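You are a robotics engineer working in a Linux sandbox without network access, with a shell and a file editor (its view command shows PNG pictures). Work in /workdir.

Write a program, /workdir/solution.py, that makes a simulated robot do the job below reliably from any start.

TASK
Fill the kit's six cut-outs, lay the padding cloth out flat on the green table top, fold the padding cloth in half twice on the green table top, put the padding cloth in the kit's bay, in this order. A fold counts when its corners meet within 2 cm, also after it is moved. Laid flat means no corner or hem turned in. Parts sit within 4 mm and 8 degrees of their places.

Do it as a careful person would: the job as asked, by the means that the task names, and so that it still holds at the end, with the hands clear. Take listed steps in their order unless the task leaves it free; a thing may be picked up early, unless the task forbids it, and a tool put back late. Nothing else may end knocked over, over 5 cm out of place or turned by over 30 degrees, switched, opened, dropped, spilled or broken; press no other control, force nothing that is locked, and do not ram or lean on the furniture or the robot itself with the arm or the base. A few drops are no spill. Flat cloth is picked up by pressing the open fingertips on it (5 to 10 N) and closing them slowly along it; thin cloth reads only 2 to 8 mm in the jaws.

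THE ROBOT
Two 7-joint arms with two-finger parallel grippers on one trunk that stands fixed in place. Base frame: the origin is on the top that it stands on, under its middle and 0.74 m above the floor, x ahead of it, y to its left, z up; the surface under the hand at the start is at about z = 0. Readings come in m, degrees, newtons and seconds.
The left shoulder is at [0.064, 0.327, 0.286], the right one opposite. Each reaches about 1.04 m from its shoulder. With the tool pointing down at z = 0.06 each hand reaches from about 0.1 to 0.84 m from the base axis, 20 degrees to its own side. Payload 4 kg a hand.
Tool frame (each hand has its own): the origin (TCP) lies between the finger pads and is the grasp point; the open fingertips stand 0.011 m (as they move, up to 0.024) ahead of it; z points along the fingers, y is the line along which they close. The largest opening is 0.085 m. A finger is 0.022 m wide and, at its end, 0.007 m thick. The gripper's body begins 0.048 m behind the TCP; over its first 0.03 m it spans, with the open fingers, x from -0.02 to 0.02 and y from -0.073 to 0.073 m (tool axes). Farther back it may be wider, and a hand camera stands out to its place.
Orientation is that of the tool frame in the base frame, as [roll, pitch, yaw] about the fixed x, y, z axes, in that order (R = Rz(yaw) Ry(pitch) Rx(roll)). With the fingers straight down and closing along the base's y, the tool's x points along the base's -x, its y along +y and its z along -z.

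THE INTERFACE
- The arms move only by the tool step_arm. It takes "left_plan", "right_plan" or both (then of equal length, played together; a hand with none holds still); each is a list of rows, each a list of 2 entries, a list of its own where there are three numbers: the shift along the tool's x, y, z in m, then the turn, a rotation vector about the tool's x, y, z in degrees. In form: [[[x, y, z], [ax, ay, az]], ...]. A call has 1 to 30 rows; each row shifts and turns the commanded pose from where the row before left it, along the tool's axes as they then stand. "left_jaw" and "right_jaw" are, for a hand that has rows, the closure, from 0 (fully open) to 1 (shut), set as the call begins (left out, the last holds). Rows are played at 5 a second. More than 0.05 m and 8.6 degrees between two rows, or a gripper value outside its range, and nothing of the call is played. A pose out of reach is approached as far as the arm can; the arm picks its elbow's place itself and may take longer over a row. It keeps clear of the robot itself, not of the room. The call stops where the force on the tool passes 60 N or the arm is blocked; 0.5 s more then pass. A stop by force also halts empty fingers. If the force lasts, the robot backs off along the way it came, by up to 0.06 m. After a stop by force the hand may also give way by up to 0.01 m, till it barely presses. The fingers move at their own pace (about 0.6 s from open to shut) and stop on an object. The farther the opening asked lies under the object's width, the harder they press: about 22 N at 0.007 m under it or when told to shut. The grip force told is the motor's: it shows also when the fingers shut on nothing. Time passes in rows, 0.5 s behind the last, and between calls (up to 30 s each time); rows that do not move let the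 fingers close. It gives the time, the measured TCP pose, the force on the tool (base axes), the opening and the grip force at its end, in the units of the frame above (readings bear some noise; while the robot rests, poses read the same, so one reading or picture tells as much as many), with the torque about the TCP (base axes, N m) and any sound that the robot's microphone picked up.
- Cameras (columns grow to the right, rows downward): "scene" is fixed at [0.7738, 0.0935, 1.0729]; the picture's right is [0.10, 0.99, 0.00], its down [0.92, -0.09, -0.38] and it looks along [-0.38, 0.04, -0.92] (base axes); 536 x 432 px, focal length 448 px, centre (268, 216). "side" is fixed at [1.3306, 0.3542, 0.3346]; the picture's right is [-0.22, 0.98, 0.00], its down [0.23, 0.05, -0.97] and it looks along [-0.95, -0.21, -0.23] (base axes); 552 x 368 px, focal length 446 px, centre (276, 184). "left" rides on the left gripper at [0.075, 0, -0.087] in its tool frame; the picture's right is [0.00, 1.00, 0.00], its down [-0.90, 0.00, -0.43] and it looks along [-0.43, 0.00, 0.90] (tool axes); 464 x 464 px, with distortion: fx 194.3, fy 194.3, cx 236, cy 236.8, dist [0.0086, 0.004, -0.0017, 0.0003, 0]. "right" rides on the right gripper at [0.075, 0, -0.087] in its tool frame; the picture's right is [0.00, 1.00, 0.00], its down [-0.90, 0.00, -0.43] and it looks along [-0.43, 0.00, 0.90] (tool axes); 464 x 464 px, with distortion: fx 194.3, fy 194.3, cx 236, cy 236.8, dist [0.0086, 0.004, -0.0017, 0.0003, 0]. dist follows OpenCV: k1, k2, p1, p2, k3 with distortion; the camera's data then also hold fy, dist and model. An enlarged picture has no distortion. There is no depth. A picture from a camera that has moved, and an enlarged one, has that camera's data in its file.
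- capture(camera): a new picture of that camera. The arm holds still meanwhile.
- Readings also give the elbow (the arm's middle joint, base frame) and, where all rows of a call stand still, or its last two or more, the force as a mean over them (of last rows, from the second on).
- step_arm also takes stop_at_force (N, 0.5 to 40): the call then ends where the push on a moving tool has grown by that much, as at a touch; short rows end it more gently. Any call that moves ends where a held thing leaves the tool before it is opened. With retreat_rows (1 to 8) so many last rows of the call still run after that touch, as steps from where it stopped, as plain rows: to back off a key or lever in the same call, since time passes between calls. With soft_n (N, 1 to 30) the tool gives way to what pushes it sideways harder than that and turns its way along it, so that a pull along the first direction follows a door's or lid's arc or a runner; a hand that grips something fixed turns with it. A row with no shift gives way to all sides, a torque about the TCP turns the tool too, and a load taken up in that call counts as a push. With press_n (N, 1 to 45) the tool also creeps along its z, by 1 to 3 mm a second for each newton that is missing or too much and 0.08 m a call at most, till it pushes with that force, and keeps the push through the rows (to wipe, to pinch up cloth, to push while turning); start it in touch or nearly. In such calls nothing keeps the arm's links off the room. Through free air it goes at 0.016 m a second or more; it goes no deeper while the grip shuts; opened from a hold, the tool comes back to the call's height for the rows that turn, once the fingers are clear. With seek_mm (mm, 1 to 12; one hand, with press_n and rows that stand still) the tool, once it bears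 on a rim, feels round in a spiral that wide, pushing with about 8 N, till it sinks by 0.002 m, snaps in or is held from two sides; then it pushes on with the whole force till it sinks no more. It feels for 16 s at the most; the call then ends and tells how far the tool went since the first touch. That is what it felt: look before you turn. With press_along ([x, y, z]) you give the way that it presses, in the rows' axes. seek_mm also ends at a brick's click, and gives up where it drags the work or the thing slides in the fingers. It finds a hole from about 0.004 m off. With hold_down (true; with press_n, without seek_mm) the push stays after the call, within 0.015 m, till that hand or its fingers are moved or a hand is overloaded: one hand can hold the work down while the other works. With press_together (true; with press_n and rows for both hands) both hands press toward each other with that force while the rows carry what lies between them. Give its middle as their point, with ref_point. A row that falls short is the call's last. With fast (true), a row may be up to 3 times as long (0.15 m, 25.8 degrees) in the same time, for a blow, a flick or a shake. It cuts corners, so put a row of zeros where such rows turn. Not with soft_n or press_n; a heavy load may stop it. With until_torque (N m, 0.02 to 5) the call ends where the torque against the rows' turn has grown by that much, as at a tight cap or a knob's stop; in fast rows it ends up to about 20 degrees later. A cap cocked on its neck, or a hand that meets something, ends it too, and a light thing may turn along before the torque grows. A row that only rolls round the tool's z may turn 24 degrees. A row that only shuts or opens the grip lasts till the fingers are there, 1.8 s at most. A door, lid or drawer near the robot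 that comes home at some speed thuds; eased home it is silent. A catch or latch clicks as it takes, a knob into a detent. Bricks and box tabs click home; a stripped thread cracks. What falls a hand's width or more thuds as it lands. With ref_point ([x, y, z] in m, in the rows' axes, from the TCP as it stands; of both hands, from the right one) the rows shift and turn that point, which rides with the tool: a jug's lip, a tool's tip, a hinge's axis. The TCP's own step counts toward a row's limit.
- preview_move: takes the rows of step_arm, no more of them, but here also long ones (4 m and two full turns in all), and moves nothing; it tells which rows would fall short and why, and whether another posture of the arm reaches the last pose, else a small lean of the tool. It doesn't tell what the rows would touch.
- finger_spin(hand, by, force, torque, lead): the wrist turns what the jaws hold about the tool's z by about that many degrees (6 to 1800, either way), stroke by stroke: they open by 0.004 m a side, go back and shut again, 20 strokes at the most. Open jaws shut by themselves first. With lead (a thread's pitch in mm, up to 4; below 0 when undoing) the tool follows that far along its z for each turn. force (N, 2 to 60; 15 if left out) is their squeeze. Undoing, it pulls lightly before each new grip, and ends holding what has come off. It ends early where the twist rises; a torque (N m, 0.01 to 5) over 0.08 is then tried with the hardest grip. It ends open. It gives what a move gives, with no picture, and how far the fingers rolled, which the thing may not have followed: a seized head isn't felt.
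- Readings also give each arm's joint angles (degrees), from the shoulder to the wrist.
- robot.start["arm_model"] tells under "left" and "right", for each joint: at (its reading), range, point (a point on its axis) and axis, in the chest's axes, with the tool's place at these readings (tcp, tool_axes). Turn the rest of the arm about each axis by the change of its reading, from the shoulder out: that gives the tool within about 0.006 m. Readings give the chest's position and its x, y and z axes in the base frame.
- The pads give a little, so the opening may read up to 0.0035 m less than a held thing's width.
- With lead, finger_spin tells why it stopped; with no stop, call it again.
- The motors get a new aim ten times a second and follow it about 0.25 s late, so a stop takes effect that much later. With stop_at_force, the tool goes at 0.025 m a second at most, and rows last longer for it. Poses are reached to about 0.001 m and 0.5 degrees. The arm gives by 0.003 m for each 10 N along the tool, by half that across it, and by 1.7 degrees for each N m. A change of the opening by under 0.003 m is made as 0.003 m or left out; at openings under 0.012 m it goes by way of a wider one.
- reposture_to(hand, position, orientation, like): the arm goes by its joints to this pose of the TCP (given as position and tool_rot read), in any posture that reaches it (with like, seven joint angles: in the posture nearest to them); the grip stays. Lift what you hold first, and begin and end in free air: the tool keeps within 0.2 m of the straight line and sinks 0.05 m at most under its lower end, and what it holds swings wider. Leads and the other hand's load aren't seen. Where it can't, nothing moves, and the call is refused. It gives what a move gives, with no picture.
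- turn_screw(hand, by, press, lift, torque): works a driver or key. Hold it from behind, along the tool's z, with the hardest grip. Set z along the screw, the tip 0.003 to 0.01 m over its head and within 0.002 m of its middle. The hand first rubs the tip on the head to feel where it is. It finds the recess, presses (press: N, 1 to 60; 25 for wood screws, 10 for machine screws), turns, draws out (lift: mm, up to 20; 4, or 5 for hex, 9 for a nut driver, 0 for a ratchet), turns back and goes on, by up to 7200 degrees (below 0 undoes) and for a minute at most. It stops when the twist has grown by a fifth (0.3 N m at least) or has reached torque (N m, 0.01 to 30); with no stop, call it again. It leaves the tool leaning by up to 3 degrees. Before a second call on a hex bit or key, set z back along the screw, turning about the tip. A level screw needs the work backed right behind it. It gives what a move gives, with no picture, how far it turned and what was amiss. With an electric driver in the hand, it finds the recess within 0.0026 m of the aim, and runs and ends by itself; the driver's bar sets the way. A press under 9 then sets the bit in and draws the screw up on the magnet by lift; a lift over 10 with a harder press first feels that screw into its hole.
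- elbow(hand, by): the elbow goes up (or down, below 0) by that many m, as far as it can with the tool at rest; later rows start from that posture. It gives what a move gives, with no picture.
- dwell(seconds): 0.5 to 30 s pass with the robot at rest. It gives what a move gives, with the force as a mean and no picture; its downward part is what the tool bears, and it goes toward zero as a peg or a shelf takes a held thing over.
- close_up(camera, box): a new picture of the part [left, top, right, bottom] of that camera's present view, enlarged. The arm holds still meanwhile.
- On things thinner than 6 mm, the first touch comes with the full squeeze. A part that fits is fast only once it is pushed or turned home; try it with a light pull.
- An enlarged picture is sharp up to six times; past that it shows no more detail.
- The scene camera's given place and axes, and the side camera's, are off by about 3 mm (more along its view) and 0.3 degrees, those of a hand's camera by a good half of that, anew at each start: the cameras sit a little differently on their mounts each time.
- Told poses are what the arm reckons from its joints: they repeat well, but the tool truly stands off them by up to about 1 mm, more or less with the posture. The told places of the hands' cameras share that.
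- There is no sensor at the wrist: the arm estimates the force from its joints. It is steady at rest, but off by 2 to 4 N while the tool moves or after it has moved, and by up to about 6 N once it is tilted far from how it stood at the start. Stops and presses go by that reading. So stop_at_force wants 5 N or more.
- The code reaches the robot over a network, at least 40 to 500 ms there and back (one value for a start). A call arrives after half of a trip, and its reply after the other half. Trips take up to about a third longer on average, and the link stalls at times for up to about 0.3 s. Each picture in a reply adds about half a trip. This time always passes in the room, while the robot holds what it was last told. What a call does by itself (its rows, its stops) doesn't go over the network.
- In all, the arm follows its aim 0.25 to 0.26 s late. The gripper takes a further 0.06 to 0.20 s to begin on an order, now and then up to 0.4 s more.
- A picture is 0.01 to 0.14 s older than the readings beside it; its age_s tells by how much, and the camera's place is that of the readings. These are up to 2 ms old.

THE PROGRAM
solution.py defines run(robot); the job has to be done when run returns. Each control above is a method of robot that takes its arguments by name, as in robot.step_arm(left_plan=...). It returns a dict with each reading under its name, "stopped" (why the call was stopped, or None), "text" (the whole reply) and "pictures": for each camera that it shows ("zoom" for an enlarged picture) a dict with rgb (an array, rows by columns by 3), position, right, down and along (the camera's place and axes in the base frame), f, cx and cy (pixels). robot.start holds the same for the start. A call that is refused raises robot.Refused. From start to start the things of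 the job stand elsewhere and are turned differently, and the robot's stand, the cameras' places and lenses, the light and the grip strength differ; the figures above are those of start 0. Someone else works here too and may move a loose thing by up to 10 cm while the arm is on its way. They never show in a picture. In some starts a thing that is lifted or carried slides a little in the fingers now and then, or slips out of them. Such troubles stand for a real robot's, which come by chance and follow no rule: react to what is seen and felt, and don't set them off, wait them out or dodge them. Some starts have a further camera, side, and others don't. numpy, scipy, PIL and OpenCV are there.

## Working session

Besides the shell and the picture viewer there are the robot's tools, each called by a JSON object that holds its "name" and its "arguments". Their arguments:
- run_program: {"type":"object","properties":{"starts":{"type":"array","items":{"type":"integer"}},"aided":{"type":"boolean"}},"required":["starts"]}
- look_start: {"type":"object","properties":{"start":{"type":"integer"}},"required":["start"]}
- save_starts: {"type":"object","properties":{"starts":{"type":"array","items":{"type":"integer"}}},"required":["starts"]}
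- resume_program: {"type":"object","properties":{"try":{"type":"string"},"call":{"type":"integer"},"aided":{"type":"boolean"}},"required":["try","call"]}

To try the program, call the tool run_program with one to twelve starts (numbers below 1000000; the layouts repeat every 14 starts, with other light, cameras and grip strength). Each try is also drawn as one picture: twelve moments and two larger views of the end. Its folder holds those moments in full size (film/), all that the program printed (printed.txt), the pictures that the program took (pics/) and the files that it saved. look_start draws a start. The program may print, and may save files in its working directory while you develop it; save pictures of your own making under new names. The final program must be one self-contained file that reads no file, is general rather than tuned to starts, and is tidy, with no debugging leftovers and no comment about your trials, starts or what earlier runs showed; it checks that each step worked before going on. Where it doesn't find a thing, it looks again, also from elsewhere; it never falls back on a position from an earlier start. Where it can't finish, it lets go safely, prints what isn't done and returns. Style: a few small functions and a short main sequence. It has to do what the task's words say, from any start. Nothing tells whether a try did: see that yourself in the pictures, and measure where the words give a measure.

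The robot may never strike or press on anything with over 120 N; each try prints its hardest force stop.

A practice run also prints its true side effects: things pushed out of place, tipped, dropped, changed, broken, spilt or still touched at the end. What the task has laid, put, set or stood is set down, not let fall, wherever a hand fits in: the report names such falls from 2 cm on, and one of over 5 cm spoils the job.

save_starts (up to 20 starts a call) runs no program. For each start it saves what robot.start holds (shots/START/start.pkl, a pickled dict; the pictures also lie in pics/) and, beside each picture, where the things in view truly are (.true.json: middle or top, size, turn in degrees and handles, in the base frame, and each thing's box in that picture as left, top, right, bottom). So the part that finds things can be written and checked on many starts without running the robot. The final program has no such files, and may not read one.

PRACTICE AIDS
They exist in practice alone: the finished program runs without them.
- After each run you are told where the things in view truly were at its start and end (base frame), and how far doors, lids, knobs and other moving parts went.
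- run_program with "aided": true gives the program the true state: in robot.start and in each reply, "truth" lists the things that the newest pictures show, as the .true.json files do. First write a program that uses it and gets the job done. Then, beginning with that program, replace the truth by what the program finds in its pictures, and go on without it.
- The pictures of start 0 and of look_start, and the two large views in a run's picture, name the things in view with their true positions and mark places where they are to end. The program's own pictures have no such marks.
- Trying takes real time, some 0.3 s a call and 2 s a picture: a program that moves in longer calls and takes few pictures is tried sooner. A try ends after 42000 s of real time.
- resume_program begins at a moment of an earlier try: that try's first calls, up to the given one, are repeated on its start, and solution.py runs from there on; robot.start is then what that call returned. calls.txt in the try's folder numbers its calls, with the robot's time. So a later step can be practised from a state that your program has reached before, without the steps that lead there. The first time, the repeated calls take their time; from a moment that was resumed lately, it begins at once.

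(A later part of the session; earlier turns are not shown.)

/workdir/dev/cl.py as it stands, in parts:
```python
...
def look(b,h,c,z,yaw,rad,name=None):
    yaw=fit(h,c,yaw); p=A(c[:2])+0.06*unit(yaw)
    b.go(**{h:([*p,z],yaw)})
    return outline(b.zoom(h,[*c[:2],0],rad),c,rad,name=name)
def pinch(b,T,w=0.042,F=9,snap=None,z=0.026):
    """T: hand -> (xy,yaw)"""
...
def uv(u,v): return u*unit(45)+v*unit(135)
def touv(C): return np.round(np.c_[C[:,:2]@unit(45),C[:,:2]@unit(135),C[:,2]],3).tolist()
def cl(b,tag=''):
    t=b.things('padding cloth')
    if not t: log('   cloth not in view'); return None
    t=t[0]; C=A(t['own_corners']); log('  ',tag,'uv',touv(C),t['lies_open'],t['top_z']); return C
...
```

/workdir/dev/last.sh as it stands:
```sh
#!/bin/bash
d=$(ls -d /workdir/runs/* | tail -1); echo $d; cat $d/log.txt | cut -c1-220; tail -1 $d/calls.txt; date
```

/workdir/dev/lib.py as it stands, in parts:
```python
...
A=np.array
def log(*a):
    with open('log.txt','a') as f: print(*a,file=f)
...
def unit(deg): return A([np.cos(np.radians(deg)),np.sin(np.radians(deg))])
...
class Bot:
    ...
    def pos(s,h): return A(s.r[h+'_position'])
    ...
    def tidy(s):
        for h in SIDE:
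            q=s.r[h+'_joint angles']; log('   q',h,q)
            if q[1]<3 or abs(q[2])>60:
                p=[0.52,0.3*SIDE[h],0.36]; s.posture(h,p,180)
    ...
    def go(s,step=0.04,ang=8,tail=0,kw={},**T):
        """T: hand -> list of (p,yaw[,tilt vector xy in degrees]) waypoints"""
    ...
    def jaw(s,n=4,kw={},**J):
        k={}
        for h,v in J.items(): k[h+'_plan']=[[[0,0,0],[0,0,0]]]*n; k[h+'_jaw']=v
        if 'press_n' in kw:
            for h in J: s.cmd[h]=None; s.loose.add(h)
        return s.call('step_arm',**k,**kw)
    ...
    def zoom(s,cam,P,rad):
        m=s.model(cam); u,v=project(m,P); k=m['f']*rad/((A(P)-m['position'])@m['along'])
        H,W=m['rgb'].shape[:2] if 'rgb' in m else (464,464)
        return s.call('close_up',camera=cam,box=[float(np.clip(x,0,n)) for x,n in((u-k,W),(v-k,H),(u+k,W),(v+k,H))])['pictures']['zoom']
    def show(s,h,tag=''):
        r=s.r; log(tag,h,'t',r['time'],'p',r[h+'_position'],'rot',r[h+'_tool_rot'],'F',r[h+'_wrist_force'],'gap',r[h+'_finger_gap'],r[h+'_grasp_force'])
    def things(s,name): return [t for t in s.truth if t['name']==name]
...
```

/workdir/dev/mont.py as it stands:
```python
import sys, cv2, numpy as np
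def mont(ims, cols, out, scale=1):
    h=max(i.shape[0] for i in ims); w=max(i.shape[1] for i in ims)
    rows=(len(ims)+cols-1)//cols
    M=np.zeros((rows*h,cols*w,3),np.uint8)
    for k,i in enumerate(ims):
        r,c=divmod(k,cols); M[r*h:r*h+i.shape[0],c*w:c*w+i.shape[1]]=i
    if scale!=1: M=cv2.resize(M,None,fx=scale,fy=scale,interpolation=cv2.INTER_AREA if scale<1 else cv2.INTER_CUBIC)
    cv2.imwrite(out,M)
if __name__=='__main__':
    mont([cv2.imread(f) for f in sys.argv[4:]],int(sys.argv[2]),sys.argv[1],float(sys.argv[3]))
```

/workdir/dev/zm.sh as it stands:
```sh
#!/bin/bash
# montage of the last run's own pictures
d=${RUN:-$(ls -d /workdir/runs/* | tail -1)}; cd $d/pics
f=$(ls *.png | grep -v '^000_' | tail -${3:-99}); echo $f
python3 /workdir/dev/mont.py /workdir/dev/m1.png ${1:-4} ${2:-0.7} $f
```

View /workdir/dev/m1.png

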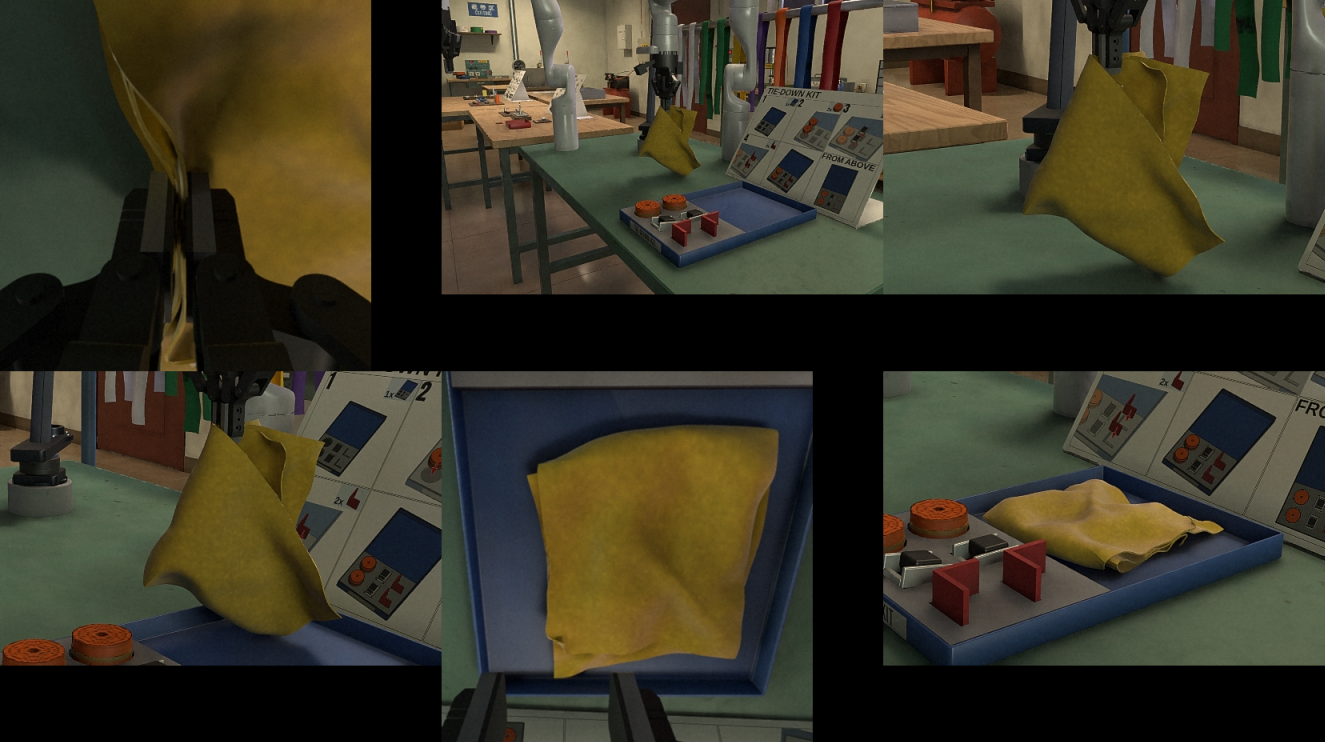

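```bash
cd /workdir; cat > solution.py <<'E'
import sys; sys.path.insert(0,'/workdir/dev')
from cl import *
def run(robot):
    b=Bot(robot); t=time.time(); b.tidy(); h='left'
    C0=cl(b); ue=0.4056
    vm=-0.115; w=0.046
    p=uv(ue-0.018-w/2,vm); yaw=135
    b.go(left=([*p,0.12],yaw))
    pinch(b,{h:(p,yaw)},w=w,z=0.03)
    b.zoom(h,[*p,0],0.06); cl(b)
    def mv(W,**k): b.go(**{h:[([*uv(u,v),z],None,(0,0)) for u,v,z in W]},**k)
    mv([(ue-0.05,vm,0.08),(ue-0.09,vm,0.15),(ue-0.11,vm,0.21)],step=0.02); cl(b)
    mv([(0.56,-0.115,0.21)],step=0.02,tail=8); cl(b)
    b.zoom('side',[*uv(0.56,-0.124),0.12],0.14)
    mv([(0.565,-0.115,0.16),(0.605,-0.115,0.115),(0.65,-0.115,0.07),(0.675,-0.115,0.038)],step=0.015); cl(b)
    b.jaw(left=0.6,n=3); mv([(0.675,-0.115,0.2)]); cl(b)
    b.zoom(h,[*uv(0.64,-0.124),0],0.14)
    b.zoom('side',[*uv(0.64,-0.124),0.02],0.14)
    log(time.time()-t,b.r['time'])
E
```

```text
(no output)
```

{"name": "resume_program", "arguments": {"try": "033_start0", "call": 229, "aided": true}}

```text
start 0: the program ran to its end; ended at 546 s after 17 calls; force stops 0; side effects: none; picture: runs/036_start0/film.png
truly, at the start (base frame, m): lashing coil middle [0.396, -0.081, 0.013], turned -134.0 degrees; small cam buckle middle [0.424, 0.202, 0.01], turned -72.0 degrees; edge guard middle [0.487, 0.149, 0.018], turned -156.0 degrees; lashing coil middle [0.497, -0.009, 0.013], turned 40.0 degrees; small cam buckle middle [0.368, 0.095, 0.01], turned 47.0 degrees; edge guard middle [0.283, 0.094, 0.018], turned -145.0 degrees; padding cloth middle [0.198, -0.143, 0.019], its own corners [[0.172, -0.244, 0.007], [0.242, -0.173, 0.002], [0.282, -0.114, 0.001], [0.143, -0.093, 0.002]], 21% lying open; green table top top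 [0.276, 0.163, 0.0], turned 45.0 degrees; kit's bay top [0.54, 0.365, 0.004], turned 45.0 degrees; leaflet middle [0.362, 0.521, 0.133], turned 42.0 degrees; kit tray middle [0.594, 0.311, 0.012], turned 45.0 degrees
truly, at the end (base frame, m): lashing coil middle [0.598, 0.214, 0.029], turned -129.0 degrees; small cam buckle middle [0.649, 0.265, 0.026], turned 45.0 degrees; edge guard middle [0.697, 0.313, 0.034], turned 45.0 degrees; lashing coil middle [0.646, 0.165, 0.029], turned 40.0 degrees; small cam buckle middle [0.699, 0.216, 0.03], turned 45.0 degrees; edge guard middle [0.745, 0.266, 0.034], turned 45.0 degrees; padding cloth middle [0.498, 0.323, 0.014], its own corners [[0.381, 0.332, 0.014], [0.537, 0.431, 0.029], [0.501, 0.458, 0.005], [0.38, 0.332, 0.015]], 33% lying open; green table top top [0.276, 0.163, 0.0], turned 45.0 degrees; kit's bay top [0.54, 0.365, 0.004], turned 45.0 degrees; kit tray middle [0.594, 0.311, 0.012], turned 45.0 degrees; leaflet middle [0.362, 0.521, 0.133], turned 42.0 degrees
```

```bash
cd /workdir; dev/last.sh; dev/zm.sh 3 0.6 5
```

```text
/workdir/runs/036_start0
   q left [-14.6, 26.2, -10.8, 63.4, 4.3, 90.8, 5.1]
   q right [13.1, 22.9, 43.7, 78.9, -15.8, 84.5, 29.7]
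    uv [[0.4, -0.05, 0.004], [0.366, -0.069, 0.017], [0.39, -0.025, 0.011], [0.403, -0.065, 0.002]] 0.25 0.038
shut left t 525.0 p [0.3394, 0.1774, 0.0278] rot [-179.8, 0.0, -45.0] F [-1.0, -0.8, 5.1] gap 0.0044 3.5
    uv [[0.404, -0.052, 0.002], [0.373, -0.077, 0.026], [0.404, -0.042, 0.011], [0.407, -0.066, 0.004]] 0.25 0.033
    uv [[0.404, -0.056, 0.004], [0.302, -0.076, 0.206], [0.339, -0.046, 0.195], [0.404, -0.062, 0.01]] 0.15 0.206
    uv [[0.508, -0.033, 0.007], [0.565, -0.076, 0.207], [0.595, -0.041, 0.194], [0.509, -0.031, 0.009]] 0.17 0.207
    uv [[0.504, -0.035, 0.013], [0.68, -0.078, 0.038], [0.686, -0.035, 0.005], [0.503, -0.034, 0.015]] 0.32 0.044
    uv [[0.504, -0.035, 0.014], [0.684, -0.075, 0.029], [0.678, -0.03, 0.005], [0.503, -0.034, 0.015]] 0.33 0.039
141.37890434265137 544.2
246 545.2 s close_up
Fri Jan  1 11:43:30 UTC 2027
303_zoom.png 307_side.png 308_zoom.png 312_zoom.png 313_zoom.png
```

View /workdir/dev/m1.png

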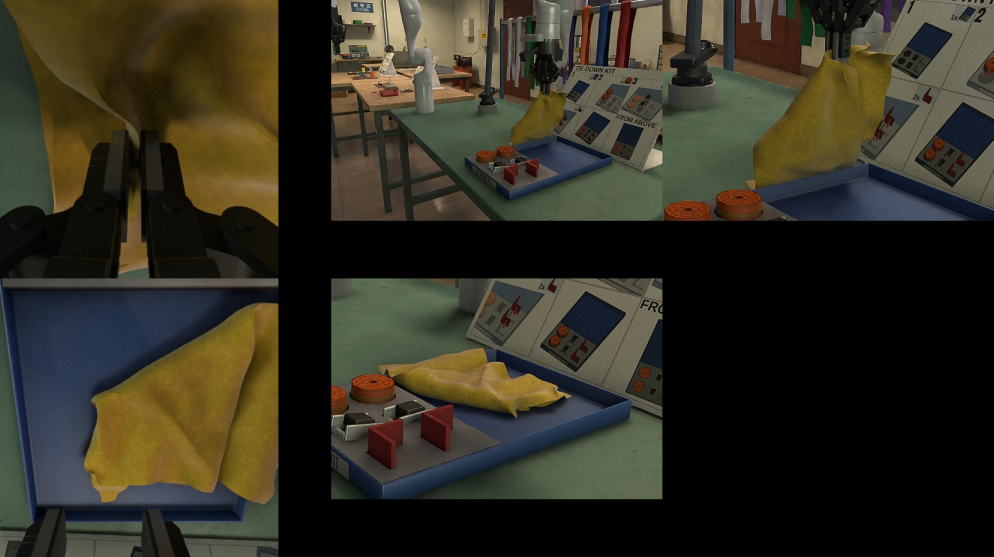

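```bash
cd /workdir; cat > solution.py <<'E'
import sys; sys.path.insert(0,'/workdir/dev')
from cl import *
def uv4(b):
    C=A(b.things('padding cloth')[0]['own_corners']); return touv(C)
def run(robot):
    b=Bot(robot); t=time.time(); b.tidy(); h='left'
    C0=cl(b); w=0.046
    # table height by touch
    p=uv(0.44,0.0-0.12); b.go(left=[([*p,0.12],225),([*p,0.03],225)],kw=dict(left_jaw=1-w/0.085))
    b.jaw(left=1-w/0.085,n=6,kw=dict(press_n=9)); b.show(h,'bare')
    b.go(left=([*p,0.06],225))
    p=uv(0.378,-0.035+0.004-w/2); yaw=225
    b.go(left=[([*p,0.06],yaw),([*p,0.028],yaw)],step=0.02)
    b.jaw(left=1-w/0.085,n=6,kw=dict(press_n=9)); b.show(h,'on'); b.zoom(h,[*p,0.005],0.035); log(uv4(b))
    for g in(0.036,0.026,0.016,0.005):
        b.jaw(left=1-g/0.085,n=2,kw=dict(press_n=9)); b.show(h,str(g)); b.zoom(h,[*p,0.005],0.035); log(uv4(b))
    b.go(left=(b.pos(h)+[0,0,0.0022],yaw)); b.jaw(left=1,n=1); b.show(h,'shut')
    b.go(left=([*p,0.06],yaw),step=0.02); b.zoom(h,[*p,0.025],0.04); log(uv4(b))
    log(time.time()-t,b.r['time'])
E
```

```text
(no output)
```

{"name": "resume_program", "arguments": {"try": "031_start0", "call": 207, "aided": true}}

```text
start 0: the program ran to its end; ended at 493 s after 18 calls; force stops 0; side effects: lk cloth is still touched; picture: runs/037_start0/film.png
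truly, at the start (base frame, m): lashing coil middle [0.396, -0.081, 0.013], turned -134.0 degrees; small cam buckle middle [0.424, 0.202, 0.01], turned -72.0 degrees; edge guard middle [0.487, 0.149, 0.018], turned -156.0 degrees; lashing coil middle [0.497, -0.009, 0.013], turned 40.0 degrees; small cam buckle middle [0.368, 0.095, 0.01], turned 47.0 degrees; edge guard middle [0.283, 0.094, 0.018], turned -145.0 degrees; padding cloth middle [0.198, -0.143, 0.019], its own corners [[0.172, -0.244, 0.007], [0.242, -0.173, 0.002], [0.282, -0.114, 0.001], [0.143, -0.093, 0.002]], 21% lying open; green table top top [0.276, 0.163, 0.0], turned 45.0 degrees; kit's bay top [0.54, 0.365, 0.004], turned 45.0 degrees; leaflet middle [0.362, 0.521, 0.133], turned 42.0 degrees; kit tray middle [0.594, 0.311, 0.012], turned 45.0 degrees
truly, at the end (base frame, m): lashing coil middle [0.598, 0.214, 0.029], turned -129.0 degrees; small cam buckle middle [0.649, 0.265, 0.026], turned 45.0 degrees; edge guard middle [0.697, 0.313, 0.034], turned 45.0 degrees; lashing coil middle [0.646, 0.165, 0.029], turned 40.0 degrees; small cam buckle middle [0.699, 0.216, 0.03], turned 45.0 degrees; edge guard middle [0.745, 0.266, 0.034], turned 45.0 degrees; padding cloth middle [0.369, 0.114, 0.008], its own corners [[0.314, 0.24, 0.045], [0.513, 0.068, 0.001], [0.535, 0.084, 0.013], [0.308, 0.232, 0.053]], 46% lying open; green table top top [0.276, 0.163, 0.0], turned 45.0 degrees; kit's bay top [0.54, 0.365, 0.004], turned 45.0 degrees; leaflet middle [0.362, 0.521, 0.133], turned 42.0 degrees; kit tray middle [0.594, 0.311, 0.012], turned 45.0 degrees
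```

```bash
cd /workdir; dev/last.sh; dev/zm.sh 3 0.8 6
```

```text
/workdir/runs/037_start0
   q left [-10.1, 25.2, -3.2, 64.1, 1.3, 90.4, 7.4]
   q right [-40.8, 24.6, -40.1, 76.6, 15.6, 84.2, 1.5]
    uv [[0.395, -0.035, 0.005], [0.402, -0.337, 0.001], [0.427, -0.344, 0.015], [0.396, -0.052, 0.003]] 0.49 0.017
bare left t 473.0 p [0.3965, 0.2257, 0.0217] rot [-179.8, 0.0, 45.1] F [-1.9, -0.2, 9.2] gap 0.0468 1.7
on left t 478.4 p [0.3064, 0.2287, 0.0234] rot [179.3, 0.2, 45.0] F [-0.5, -2.5, 8.6] gap 0.0468 1.2
[[0.394, -0.036, 0.006], [0.402, -0.337, 0.001], [0.427, -0.344, 0.015], [0.393, -0.048, 0.007]]
0.036 left t 480.5 p [0.3082, 0.2275, 0.0248] rot [179.1, -0.1, 45.0] F [0.7, -1.4, 10.0] gap 0.0368 2.1
[[0.395, -0.04, 0.006], [0.402, -0.337, 0.001], [0.427, -0.344, 0.015], [0.395, -0.047, 0.006]]
0.026 left t 482.8 p [0.3075, 0.228, 0.026] rot [179.2, -0.3, 44.9] F [2.5, -1.8, 8.7] gap 0.026 1.9
[[0.396, -0.042, 0.009], [0.404, -0.331, 0.001], [0.431, -0.337, 0.016], [0.394, -0.043, 0.011]]
0.016 left t 485.1 p [0.3081, 0.2278, 0.0261] rot [179.0, -0.2, 44.9] F [1.1, -1.4, 8.8] gap 0.0168 1.8
[[0.396, -0.051, 0.011], [0.407, -0.327, 0.001], [0.432, -0.333, 0.016], [0.392, -0.05, 0.019]]
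0.005 left t 487.9 p [0.307, 0.2286, 0.0265] rot [179.4, 0.2, 44.8] F [0.5, -0.8, 8.7] gap 0.0064 3.4
[[0.394, -0.054, 0.012], [0.409, -0.321, 0.001], [0.434, -0.327, 0.015], [0.383, -0.054, 0.021]]
shut left t 490.9 p [0.3059, 0.2292, 0.027] rot [-179.8, -0.4, 45.3] F [1.0, -0.4, 3.2] gap 0.0044 22.2
[[0.392, -0.053, 0.045], [0.411, -0.315, 0.001], [0.438, -0.319, 0.013], [0.382, -0.054, 0.053]]
47.76003170013428 492.2
225 492.6 s close_up
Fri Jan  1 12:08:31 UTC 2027
276_zoom.png 278_zoom.png 280_zoom.png 282_zoom.png 284_zoom.png 289_zoom.png
```

View /workdir/dev/m1.png

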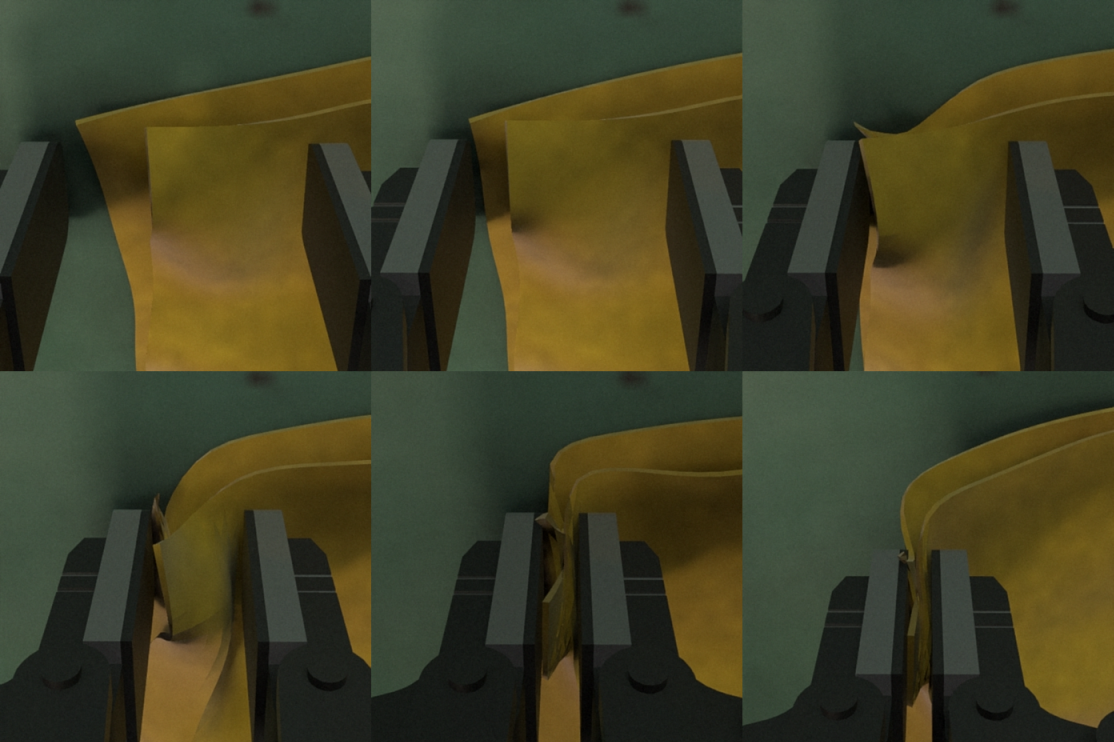

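```bash
cd /workdir; cat > solution.py <<'E'
import sys; sys.path.insert(0,'/workdir/dev')
from cl import *
def uv4(b):
    C=A(b.things('padding cloth')[0]['own_corners']); return touv(C)
def run(robot):
    b=Bot(robot); t=time.time(); b.tidy(); h='left'
    C0=cl(b); w=0.085
    p=uv(0.378,-0.069); yaw=270
    b.go(left=[([*p,0.12],yaw),([*p,0.016],yaw)],kw=dict(left_jaw=0))
    b.jaw(left=0,n=5,kw=dict(press_n=7)); b.show(h,'on'); b.zoom(h,[*p,0.005],0.055); log(uv4(b))
    for g in(0.045,0.005):
        b.jaw(left=1-g/0.085,n=2,kw=dict(press_n=7)); b.show(h,str(g)); b.zoom(h,[*p,0.005],0.055); log(uv4(b))
    b.go(left=(b.pos(h)+[0,0,0.0022],yaw)); b.jaw(left=1,n=1); b.show(h,'shut')
    def mv(W,**k): b.go(**{h:[([*uv(u,v),z],None,(0,0)) for u,v,z in W]},**k)
    mv([(0.36,-0.085,0.09),(0.32,-0.125,0.16),(0.3,-0.145,0.24)],step=0.02); cl(b)
    mv([(0.56,-0.19,0.25)],step=0.02,tail=8); cl(b)
    b.zoom('side',[*uv(0.56,-0.19),0.14],0.15)
    mv([(0.575,-0.185,0.2),(0.615,-0.145,0.15),(0.665,-0.1,0.085),(0.69,-0.078,0.036)],step=0.015); cl(b)
    b.jaw(left=0.6,n=3); mv([(0.69,-0.078,0.1),(0.65,-0.12,0.2)]); cl(b)
    b.zoom(h,[*uv(0.64,-0.124),0],0.14)
    b.zoom('side',[*uv(0.64,-0.124),0.02],0.14)
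    log(time.time()-t,b.r['time'])
E
```

```text
(no output)
```

{"name": "resume_program", "arguments": {"try": "033_start0", "call": 229, "aided": true}}

```text
start 0: the program ran to its end; ended at 547 s after 18 calls; force stops 0; side effects: none; picture: runs/038_start0/film.png
truly, at the start (base frame, m): lashing coil middle [0.396, -0.081, 0.013], turned -134.0 degrees; small cam buckle middle [0.424, 0.202, 0.01], turned -72.0 degrees; edge guard middle [0.487, 0.149, 0.018], turned -156.0 degrees; lashing coil middle [0.497, -0.009, 0.013], turned 40.0 degrees; small cam buckle middle [0.368, 0.095, 0.01], turned 47.0 degrees; edge guard middle [0.283, 0.094, 0.018], turned -145.0 degrees; padding cloth middle [0.198, -0.143, 0.019], its own corners [[0.172, -0.244, 0.007], [0.242, -0.173, 0.002], [0.282, -0.114, 0.001], [0.143, -0.093, 0.002]], 21% lying open; green table top top [0.276, 0.163, 0.0], turned 45.0 degrees; kit's bay top [0.54, 0.365, 0.004], turned 45.0 degrees; leaflet middle [0.362, 0.521, 0.133], turned 42.0 degrees; kit tray middle [0.594, 0.311, 0.012], turned 45.0 degrees
truly, at the end (base frame, m): lashing coil middle [0.598, 0.214, 0.029], turned -129.0 degrees; small cam buckle middle [0.649, 0.265, 0.026], turned 45.0 degrees; edge guard middle [0.697, 0.313, 0.034], turned 45.0 degrees; lashing coil middle [0.646, 0.165, 0.029], turned 40.0 degrees; small cam buckle middle [0.699, 0.216, 0.03], turned 45.0 degrees; edge guard middle [0.745, 0.266, 0.034], turned 45.0 degrees; padding cloth middle [0.549, 0.355, 0.021], its own corners [[0.552, 0.456, 0.02], [0.542, 0.426, 0.047], [0.528, 0.468, 0.011], [0.552, 0.448, 0.024]], 20% lying open; green table top top [0.276, 0.163, 0.0], turned 45.0 degrees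; kit's bay top [0.54, 0.365, 0.004], turned 45.0 degrees; kit tray middle [0.594, 0.311, 0.012], turned 45.0 degrees; leaflet middle [0.362, 0.521, 0.133], turned 42.0 degrees
```

```bash
cd /workdir; dev/last.sh; sed -i "s/grep -v '^000_'/grep -v '^000_' | grep \"\${PAT:-.}\"/" dev/zm.sh; PAT=zoom dev/zm.sh 3 0.7 6
```

```text
/workdir/runs/038_start0
   q left [-14.6, 26.2, -10.8, 63.4, 4.3, 90.8, 5.1]
   q right [13.1, 22.9, 43.7, 78.9, -15.8, 84.5, 29.7]
    uv [[0.4, -0.05, 0.004], [0.366, -0.069, 0.017], [0.39, -0.025, 0.011], [0.403, -0.065, 0.002]] 0.25 0.038
on left t 513.1 p [0.3157, 0.2196, 0.0126] rot [-180.0, 0.0, 90.0] F [-0.1, -0.7, 6.2] gap 0.0852 0.4
[[0.4, -0.05, 0.004], [0.366, -0.068, 0.017], [0.39, -0.025, 0.011], [0.403, -0.062, 0.003]]
0.045 left t 515.7 p [0.3165, 0.2192, 0.0223] rot [-180.0, 0.3, 90.0] F [-2.0, 1.0, 30.0] gap 0.0497 10.0
[[0.388, -0.046, 0.021], [0.363, -0.069, 0.037], [0.389, -0.03, 0.026], [0.387, -0.059, 0.018]]
0.005 left t 518.6 p [0.3172, 0.2194, 0.0258] rot [179.8, 0.3, 90.0] F [-0.7, -1.1, 6.4] gap 0.0072 5.7
[[0.397, -0.053, 0.028], [0.368, -0.076, 0.041], [0.397, -0.036, 0.021], [0.388, -0.062, 0.034]]
shut left t 526.2 p [0.3164, 0.2196, 0.026] rot [-179.7, -0.2, 90.0] F [0.5, -0.5, 3.6] gap 0.0072 5.3
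    uv [[0.316, -0.128, 0.241], [0.288, -0.151, 0.253], [0.316, -0.111, 0.234], [0.308, -0.136, 0.246]] 0.13 0.256
    uv [[0.577, -0.175, 0.253], [0.548, -0.199, 0.265], [0.577, -0.158, 0.246], [0.569, -0.184, 0.258]] 0.13 0.269
    uv [[0.707, -0.065, 0.039], [0.679, -0.088, 0.052], [0.706, -0.047, 0.032], [0.699, -0.074, 0.044]] 0.18 0.058
    uv [[0.713, -0.068, 0.02], [0.684, -0.082, 0.047], [0.704, -0.042, 0.011], [0.707, -0.074, 0.024]] 0.2 0.049
111.88621163368225 546.0
247 547.0 s close_up
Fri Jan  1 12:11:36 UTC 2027
298_zoom.png 300_zoom.png 302_zoom.png 309_zoom.png 313_zoom.png 314_zoom.png
```

View /workdir/dev/m1.png

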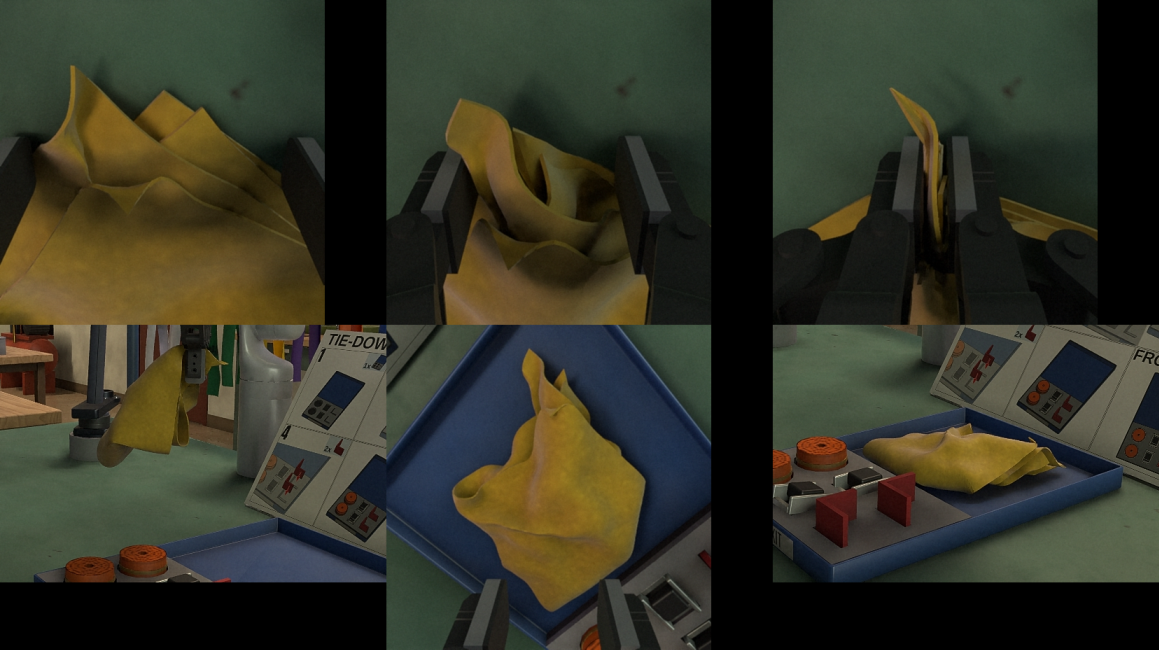

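```bash
cd /workdir; cat > solution.py <<'E'
import sys; sys.path.insert(0,'/workdir/dev')
from cl import *
def uv4(b):
    C=A(b.things('padding cloth')[0]['own_corners']); return touv(C)
def run(robot):
    b=Bot(robot); t=time.time(); b.tidy(); h='left'
    K=look(b,h,uv(0.33,-0.14),0.22,225,0.13,'k1.png'); C0=cl(b)
    U=K@unit(45); V=K@unit(135)
    um=0.325; w=0.046; D=0.036
    ve=V[abs(U-um)<0.01].min(); log(ve)
    p=uv(um,ve+D-w/2); yaw=225
    pinch(b,{h:(p,yaw)},w=w,z=0.03)
    b.zoom(h,[*p,0],0.06); cl(b)
    def mv(W,y=None,**k): b.go(**{h:[([*uv(u,v),z],y,(0,0)) for u,v,z in W]},**k)
    mv([(um,ve+0.035,0.08),(um,ve+0.08,0.14),(um,ve+0.11,0.2)],step=0.02); cl(b)
    mv([(0.56,-0.124,0.21)],315,step=0.02,ang=5,tail=8); cl(b)
    b.zoom('side',[*uv(0.56,-0.124),0.13],0.13)
    mv([(0.565,-0.124,0.17),(0.61,-0.124,0.125),(0.66,-0.124,0.075),(0.695,-0.124,0.033)],step=0.015); cl(b)
    b.zoom('side',[*uv(0.64,-0.124),0.02],0.13)
    b.jaw(left=0.6,n=3); mv([(0.695,-0.124,0.1),(0.65,-0.14,0.2)]); cl(b)
    b.zoom(h,[*uv(0.64,-0.124),0],0.14)
    b.zoom('side',[*uv(0.64,-0.124),0.02],0.14)
    log(time.time()-t,b.r['time'])
E
```

```text
(no output)
```

{"name": "resume_program", "arguments": {"try": "033_start0", "call": 229, "aided": true}}

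```text
start 0: the program ran to its end; ended at 548 s after 19 calls; force stops 0; side effects: none; picture: runs/039_start0/film.png
truly, at the start (base frame, m): lashing coil middle [0.396, -0.081, 0.013], turned -134.0 degrees; small cam buckle middle [0.424, 0.202, 0.01], turned -72.0 degrees; edge guard middle [0.487, 0.149, 0.018], turned -156.0 degrees; lashing coil middle [0.497, -0.009, 0.013], turned 40.0 degrees; small cam buckle middle [0.368, 0.095, 0.01], turned 47.0 degrees; edge guard middle [0.283, 0.094, 0.018], turned -145.0 degrees; padding cloth middle [0.198, -0.143, 0.019], its own corners [[0.172, -0.244, 0.007], [0.242, -0.173, 0.002], [0.282, -0.114, 0.001], [0.143, -0.093, 0.002]], 21% lying open; green table top top [0.276, 0.163, 0.0], turned 45.0 degrees; kit's bay top [0.54, 0.365, 0.004], turned 45.0 degrees; leaflet middle [0.362, 0.521, 0.133], turned 42.0 degrees; kit tray middle [0.594, 0.311, 0.012], turned 45.0 degrees
truly, at the end (base frame, m): lashing coil middle [0.598, 0.214, 0.029], turned -129.0 degrees; small cam buckle middle [0.649, 0.265, 0.026], turned 45.0 degrees; edge guard middle [0.697, 0.313, 0.034], turned 45.0 degrees; lashing coil middle [0.646, 0.165, 0.029], turned 40.0 degrees; small cam buckle middle [0.699, 0.216, 0.03], turned 45.0 degrees; edge guard middle [0.745, 0.266, 0.034], turned 45.0 degrees; padding cloth middle [0.544, 0.365, 0.014], its own corners [[0.449, 0.387, 0.005], [0.466, 0.355, 0.022], [0.43, 0.334, 0.015], [0.453, 0.377, 0.006]], 24% lying open; green table top top [0.276, 0.163, 0.0], turned 45.0 degrees; kit's bay top [0.54, 0.365, 0.004], turned 45.0 degrees; kit tray middle [0.594, 0.311, 0.012], turned 45.0 degrees; leaflet middle [0.362, 0.521, 0.133], turned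 42.0 degrees
```

```bash
cd /workdir; dev/last.sh; PAT=zoom dev/zm.sh 3 0.7 6
```

```text
/workdir/runs/039_start0
   q left [-14.6, 26.2, -10.8, 63.4, 4.3, 90.8, 5.1]
   q right [13.1, 22.9, 43.7, 78.9, -15.8, 84.5, 29.7]
    uv [[0.4, -0.05, 0.004], [0.366, -0.069, 0.017], [0.39, -0.025, 0.011], [0.403, -0.065, 0.002]] 0.25 0.038
-0.20858935777509516
shut left t 526.7 p [0.3677, 0.0932, 0.0277] rot [179.9, -0.1, 44.8] F [-0.7, 0.6, 5.8] gap 0.0048 3.3
    uv [[0.402, -0.066, 0.004], [0.367, -0.084, 0.017], [0.393, -0.041, 0.01], [0.406, -0.081, 0.002]] 0.24 0.04
    uv [[0.4, -0.115, 0.032], [0.366, -0.074, 0.059], [0.373, -0.071, 0.014], [0.393, -0.105, 0.048]] 0.09 0.196
    uv [[0.576, -0.047, 0.045], [0.536, -0.081, 0.071], [0.532, -0.073, 0.026], [0.565, -0.056, 0.06]] 0.09 0.207
    uv [[0.591, -0.044, 0.005], [0.582, -0.078, 0.022], [0.542, -0.068, 0.016], [0.587, -0.054, 0.006]] 0.23 0.04
    uv [[0.591, -0.044, 0.005], [0.581, -0.078, 0.022], [0.54, -0.068, 0.015], [0.587, -0.054, 0.006]] 0.24 0.037
120.11417436599731 547.1
248 548.0 s close_up
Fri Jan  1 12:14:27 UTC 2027
297_zoom.png 304_zoom.png 309_zoom.png 311_zoom.png 314_zoom.png 315_zoom.png
```

View /workdir/dev/m1.png

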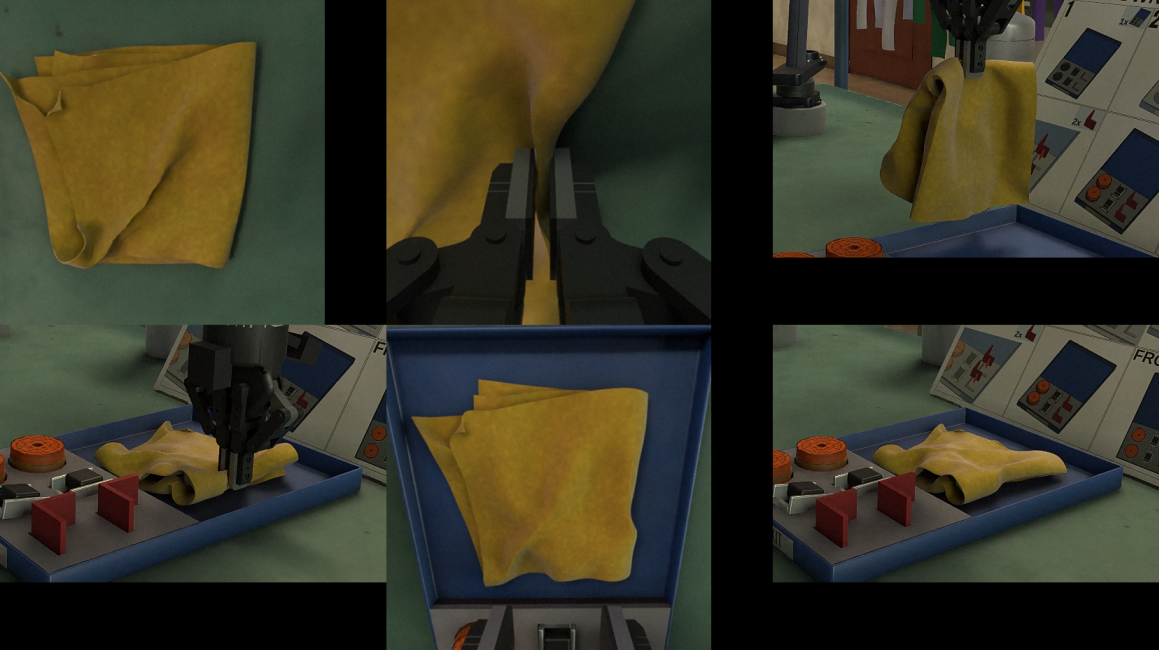

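```bash
cd /workdir; cat > dev/t3.py <<'E'
import json,glob,pickle,numpy as np
from lib import *
for s in range(14):
    T={}
    for f in glob.glob(f'/workdir/shots/{s}/pics/*.true.json'):
        for t in json.load(open(f))['things']:
            T[(t['name'],tuple(t.get('centre',t.get('top'))))]=t
    T=list(T.values()); g=lambda n:[t for t in T if t['name']==n]
    tr=g('kit tray')[0]; lf=g('leaflet')[0]; c=A(tr['centre'][:2]); y=tr['yaw']
    d=A(lf['centre'][:2])-c
    P=[t for t in T if t['name'] in('lashing coil','small cam buckle','edge guard')]
    X=A([t['centre'][:2] for t in P])
    D=np.linalg.norm(X[:,None]-X[None],axis=2)+np.eye(len(X))
    q=(X-lf['centre'][:2]); q=np.c_[abs(q@unit(lf['yaw']))-0.21,abs(q@unit(lf['yaw']+90))-0.0965].clip(0)
    r=np.linalg.norm(X-[0.064,0.327],axis=1)
    q2=(X-c); q2=np.c_[abs(q2@unit(y))-0.115,abs(q2@unit(y+90))-0.185].clip(0)
    cl=g('padding cloth')[0]
    st=pickle.load(open(f'/workdir/shots/{s}/start.pkl','rb'))
    print(s,len(P),'tray',c,y,'leaf uv',np.round([d@unit(y),d@unit(y+90)],3),lf['yaw'],'part-part %.3f leaf %.3f tray %.3f rL %.2f-%.2f'%(D.min(),np.linalg.norm(q,axis=1).min(),np.linalg.norm(q2,axis=1).min(),r.min(),r.max()),'cloth',cl['centre'][:2],cl['lies_open'],'L',np.round(st['left_position'],2),'R',np.round(st['right_position'],2))
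E
cd dev; python3 t3.py
```

```text
0 6 tray [0.594 0.311] 45.0 leaf uv [-0.016  0.313] 42.0 part-part 0.082 leaf 0.182 tray 0.075 rL 0.32-0.55 cloth [0.198, -0.143] 0.21 L [0.43 0.33 0.34] R [ 0.45 -0.09  0.3 ]
1 6 tray [0.594 0.311] 45.0 leaf uv [-0.032  0.317] 50.0 part-part 0.089 leaf 0.100 tray 0.055 rL 0.32-0.59 cloth [0.121, -0.167] 0.19 L [0.45 0.31 0.3 ] R [ 0.5  -0.34  0.24]
2 6 tray [0.594 0.311] 45.0 leaf uv [-0.076  0.308] 44.0 part-part 0.099 leaf 0.116 tray 0.057 rL 0.35-0.60 cloth [0.146, -0.069] 0.24 L [0.51 0.36 0.27] R [ 0.5  -0.34  0.27]Traceback (most recent call last):
  File "/workdir/dev/t3.py", line 9, in <module>
    tr=g('kit tray')[0]; lf=g('leaflet')[0]; c=A(tr['centre'][:2]); y=tr['yaw']
                            ~~~~~~~~~~~~^^^
IndexError: list index out of range
```

```bash
cd /workdir/dev; sed -i "s/lf=g('leaflet')\[0\]/lf=(g('leaflet') or [dict(centre=[9,9],yaw=0)])[0]/; s/^for s in range(14):/for s in list(range(3,14))+[17,20,24,27]:/" t3.py; python3 t3.py
```

```text
3 6 tray [0.3  0.54] 90.0 leaf uv [ 8.46 -8.7 ] 0 part-part 0.109 leaf 12.017 tray 0.056 rL 0.13-0.48 cloth [0.261, -0.113] 0.22 L [0.4  0.58 0.32] R [0.45 0.09 0.3 ]
4 6 tray [0.594 0.311] 45.0 leaf uv [0.054 0.334] 41.0 part-part 0.077 leaf 0.142 tray 0.076 rL 0.32-0.55 cloth [0.167, -0.138] 0.22 L [0.53 0.33 0.26] R [ 0.37 -0.06  0.31]
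5 6 tray [0.594 0.311] 45.0 leaf uv [-0.009  0.342] 43.0 part-part 0.097 leaf 0.205 tray 0.051 rL 0.29-0.60 cloth [0.12, -0.141] 0.23 L [0.51 0.37 0.31] R [ 0.45 -0.09  0.25]
6 6 tray [0.3  0.54] 90.0 leaf uv [ 8.46 -8.7 ] 0 part-part 0.093 leaf 12.072 tray 0.077 rL 0.17-0.43 cloth [0.34, -0.082] 0.23 L [0.42 0.45 0.26] R [0.37 0.05 0.34]
7 6 tray [0.594 0.311] 45.0 leaf uv [-0.088  0.338] 52.0 part-part 0.092 leaf 0.190 tray 0.077 rL 0.36-0.57 cloth [0.186, -0.1] 0.23 L [0.37 0.27 0.33] R [ 0.5  -0.34  0.24]
8 6 tray [0.594 0.311] 45.0 leaf uv [-0.066  0.326] 45.0 part-part 0.092 leaf 0.189 tray 0.048 rL 0.37-0.57 cloth [0.136, -0.145] 0.2 L [0.45 0.31 0.32] R [ 0.5  -0.34  0.24]
9 6 tray [0.594 0.311] 45.0 leaf uv [-0.054  0.337] 49.0 part-part 0.096 leaf 0.185 tray 0.063 rL 0.33-0.55 cloth [0.162, -0.167] 0.25 L [0.48 0.26 0.27] R [ 0.5  -0.34  0.27]
10 6 tray [0.594 0.311] 45.0 leaf uv [-0.015  0.317] 47.0 part-part 0.093 leaf 0.161 tray 0.053 rL 0.21-0.52 cloth [0.153, -0.123] 0.22 L [0.45 0.31 0.26] R [ 0.37 -0.03  0.27]
11 6 tray [0.594 0.311] 45.0 leaf uv [-0.023  0.316] 44.0 part-part 0.086 leaf 0.144 tray 0.118 rL 0.30-0.56 cloth [0.171, -0.168] 0.23 L [0.37 0.27 0.34] R [ 0.37 -0.05  0.32]
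12 6 tray [0.594 0.311] 45.0 leaf uv [0.028 0.326] 41.0 part-part 0.104 leaf 0.124 tray 0.063 rL 0.29-0.60 cloth [0.203, -0.084] 0.21 L [0.49 0.35 0.3 ] R [ 0.37 -0.03  0.29]
13 6 tray [0.4  0.54] 90.0 leaf uv [0.085 0.31 ] 93.0 part-part 0.085 leaf 0.174 tray 0.144 rL 0.19-0.56 cloth [0.441, -0.08] 0.2 L [0.39 0.49 0.29] R [ 0.38 -0.01  0.31]
17 6 tray [0.3  0.54] 90.0 leaf uv [ 8.46 -8.7 ] 0 part-part 0.109 leaf 12.017 tray 0.056 rL 0.13-0.48 cloth [0.261, -0.113] 0.22 L [0.37 0.47 0.33] R [0.37 0.04 0.28]
20 6 tray [0.3  0.54] 90.0 leaf uv [ 8.46 -8.7 ] 0 part-part 0.093 leaf 12.072 tray 0.077 rL 0.17-0.43 cloth [0.34, -0.082] 0.23 L [0.48 0.6  0.24] R [0.37 0.05 0.25]
24 6 tray [0.594 0.311] 45.0 leaf uv [-0.015  0.317] 47.0 part-part 0.093 leaf 0.161 tray 0.053 rL 0.21-0.52 cloth [0.152, -0.123] 0.22 L [0.42 0.35 0.3 ] R [ 0.37 -0.04  0.29]
27 6 tray [0.4  0.54] 90.0 leaf uv [ 8.46 -8.6 ] 0 part-part 0.085 leaf 11.916 tray 0.144 rL 0.19-0.56 cloth [0.441, -0.08] 0.2 L [0.45 0.43 0.29] R [0.38 0.03 0.35]
```

```bash
cd /workdir; python3 dev/mont.py dev/m1.png 3 0.85 shots/3/pics/000_scene.png shots/6/pics/000_scene.png shots/13/pics/000_scene.png shots/17/pics/000_scene.png shots/20/pics/000_scene.png shots/10/pics/000_scene.png
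```

```text
(no output)
```

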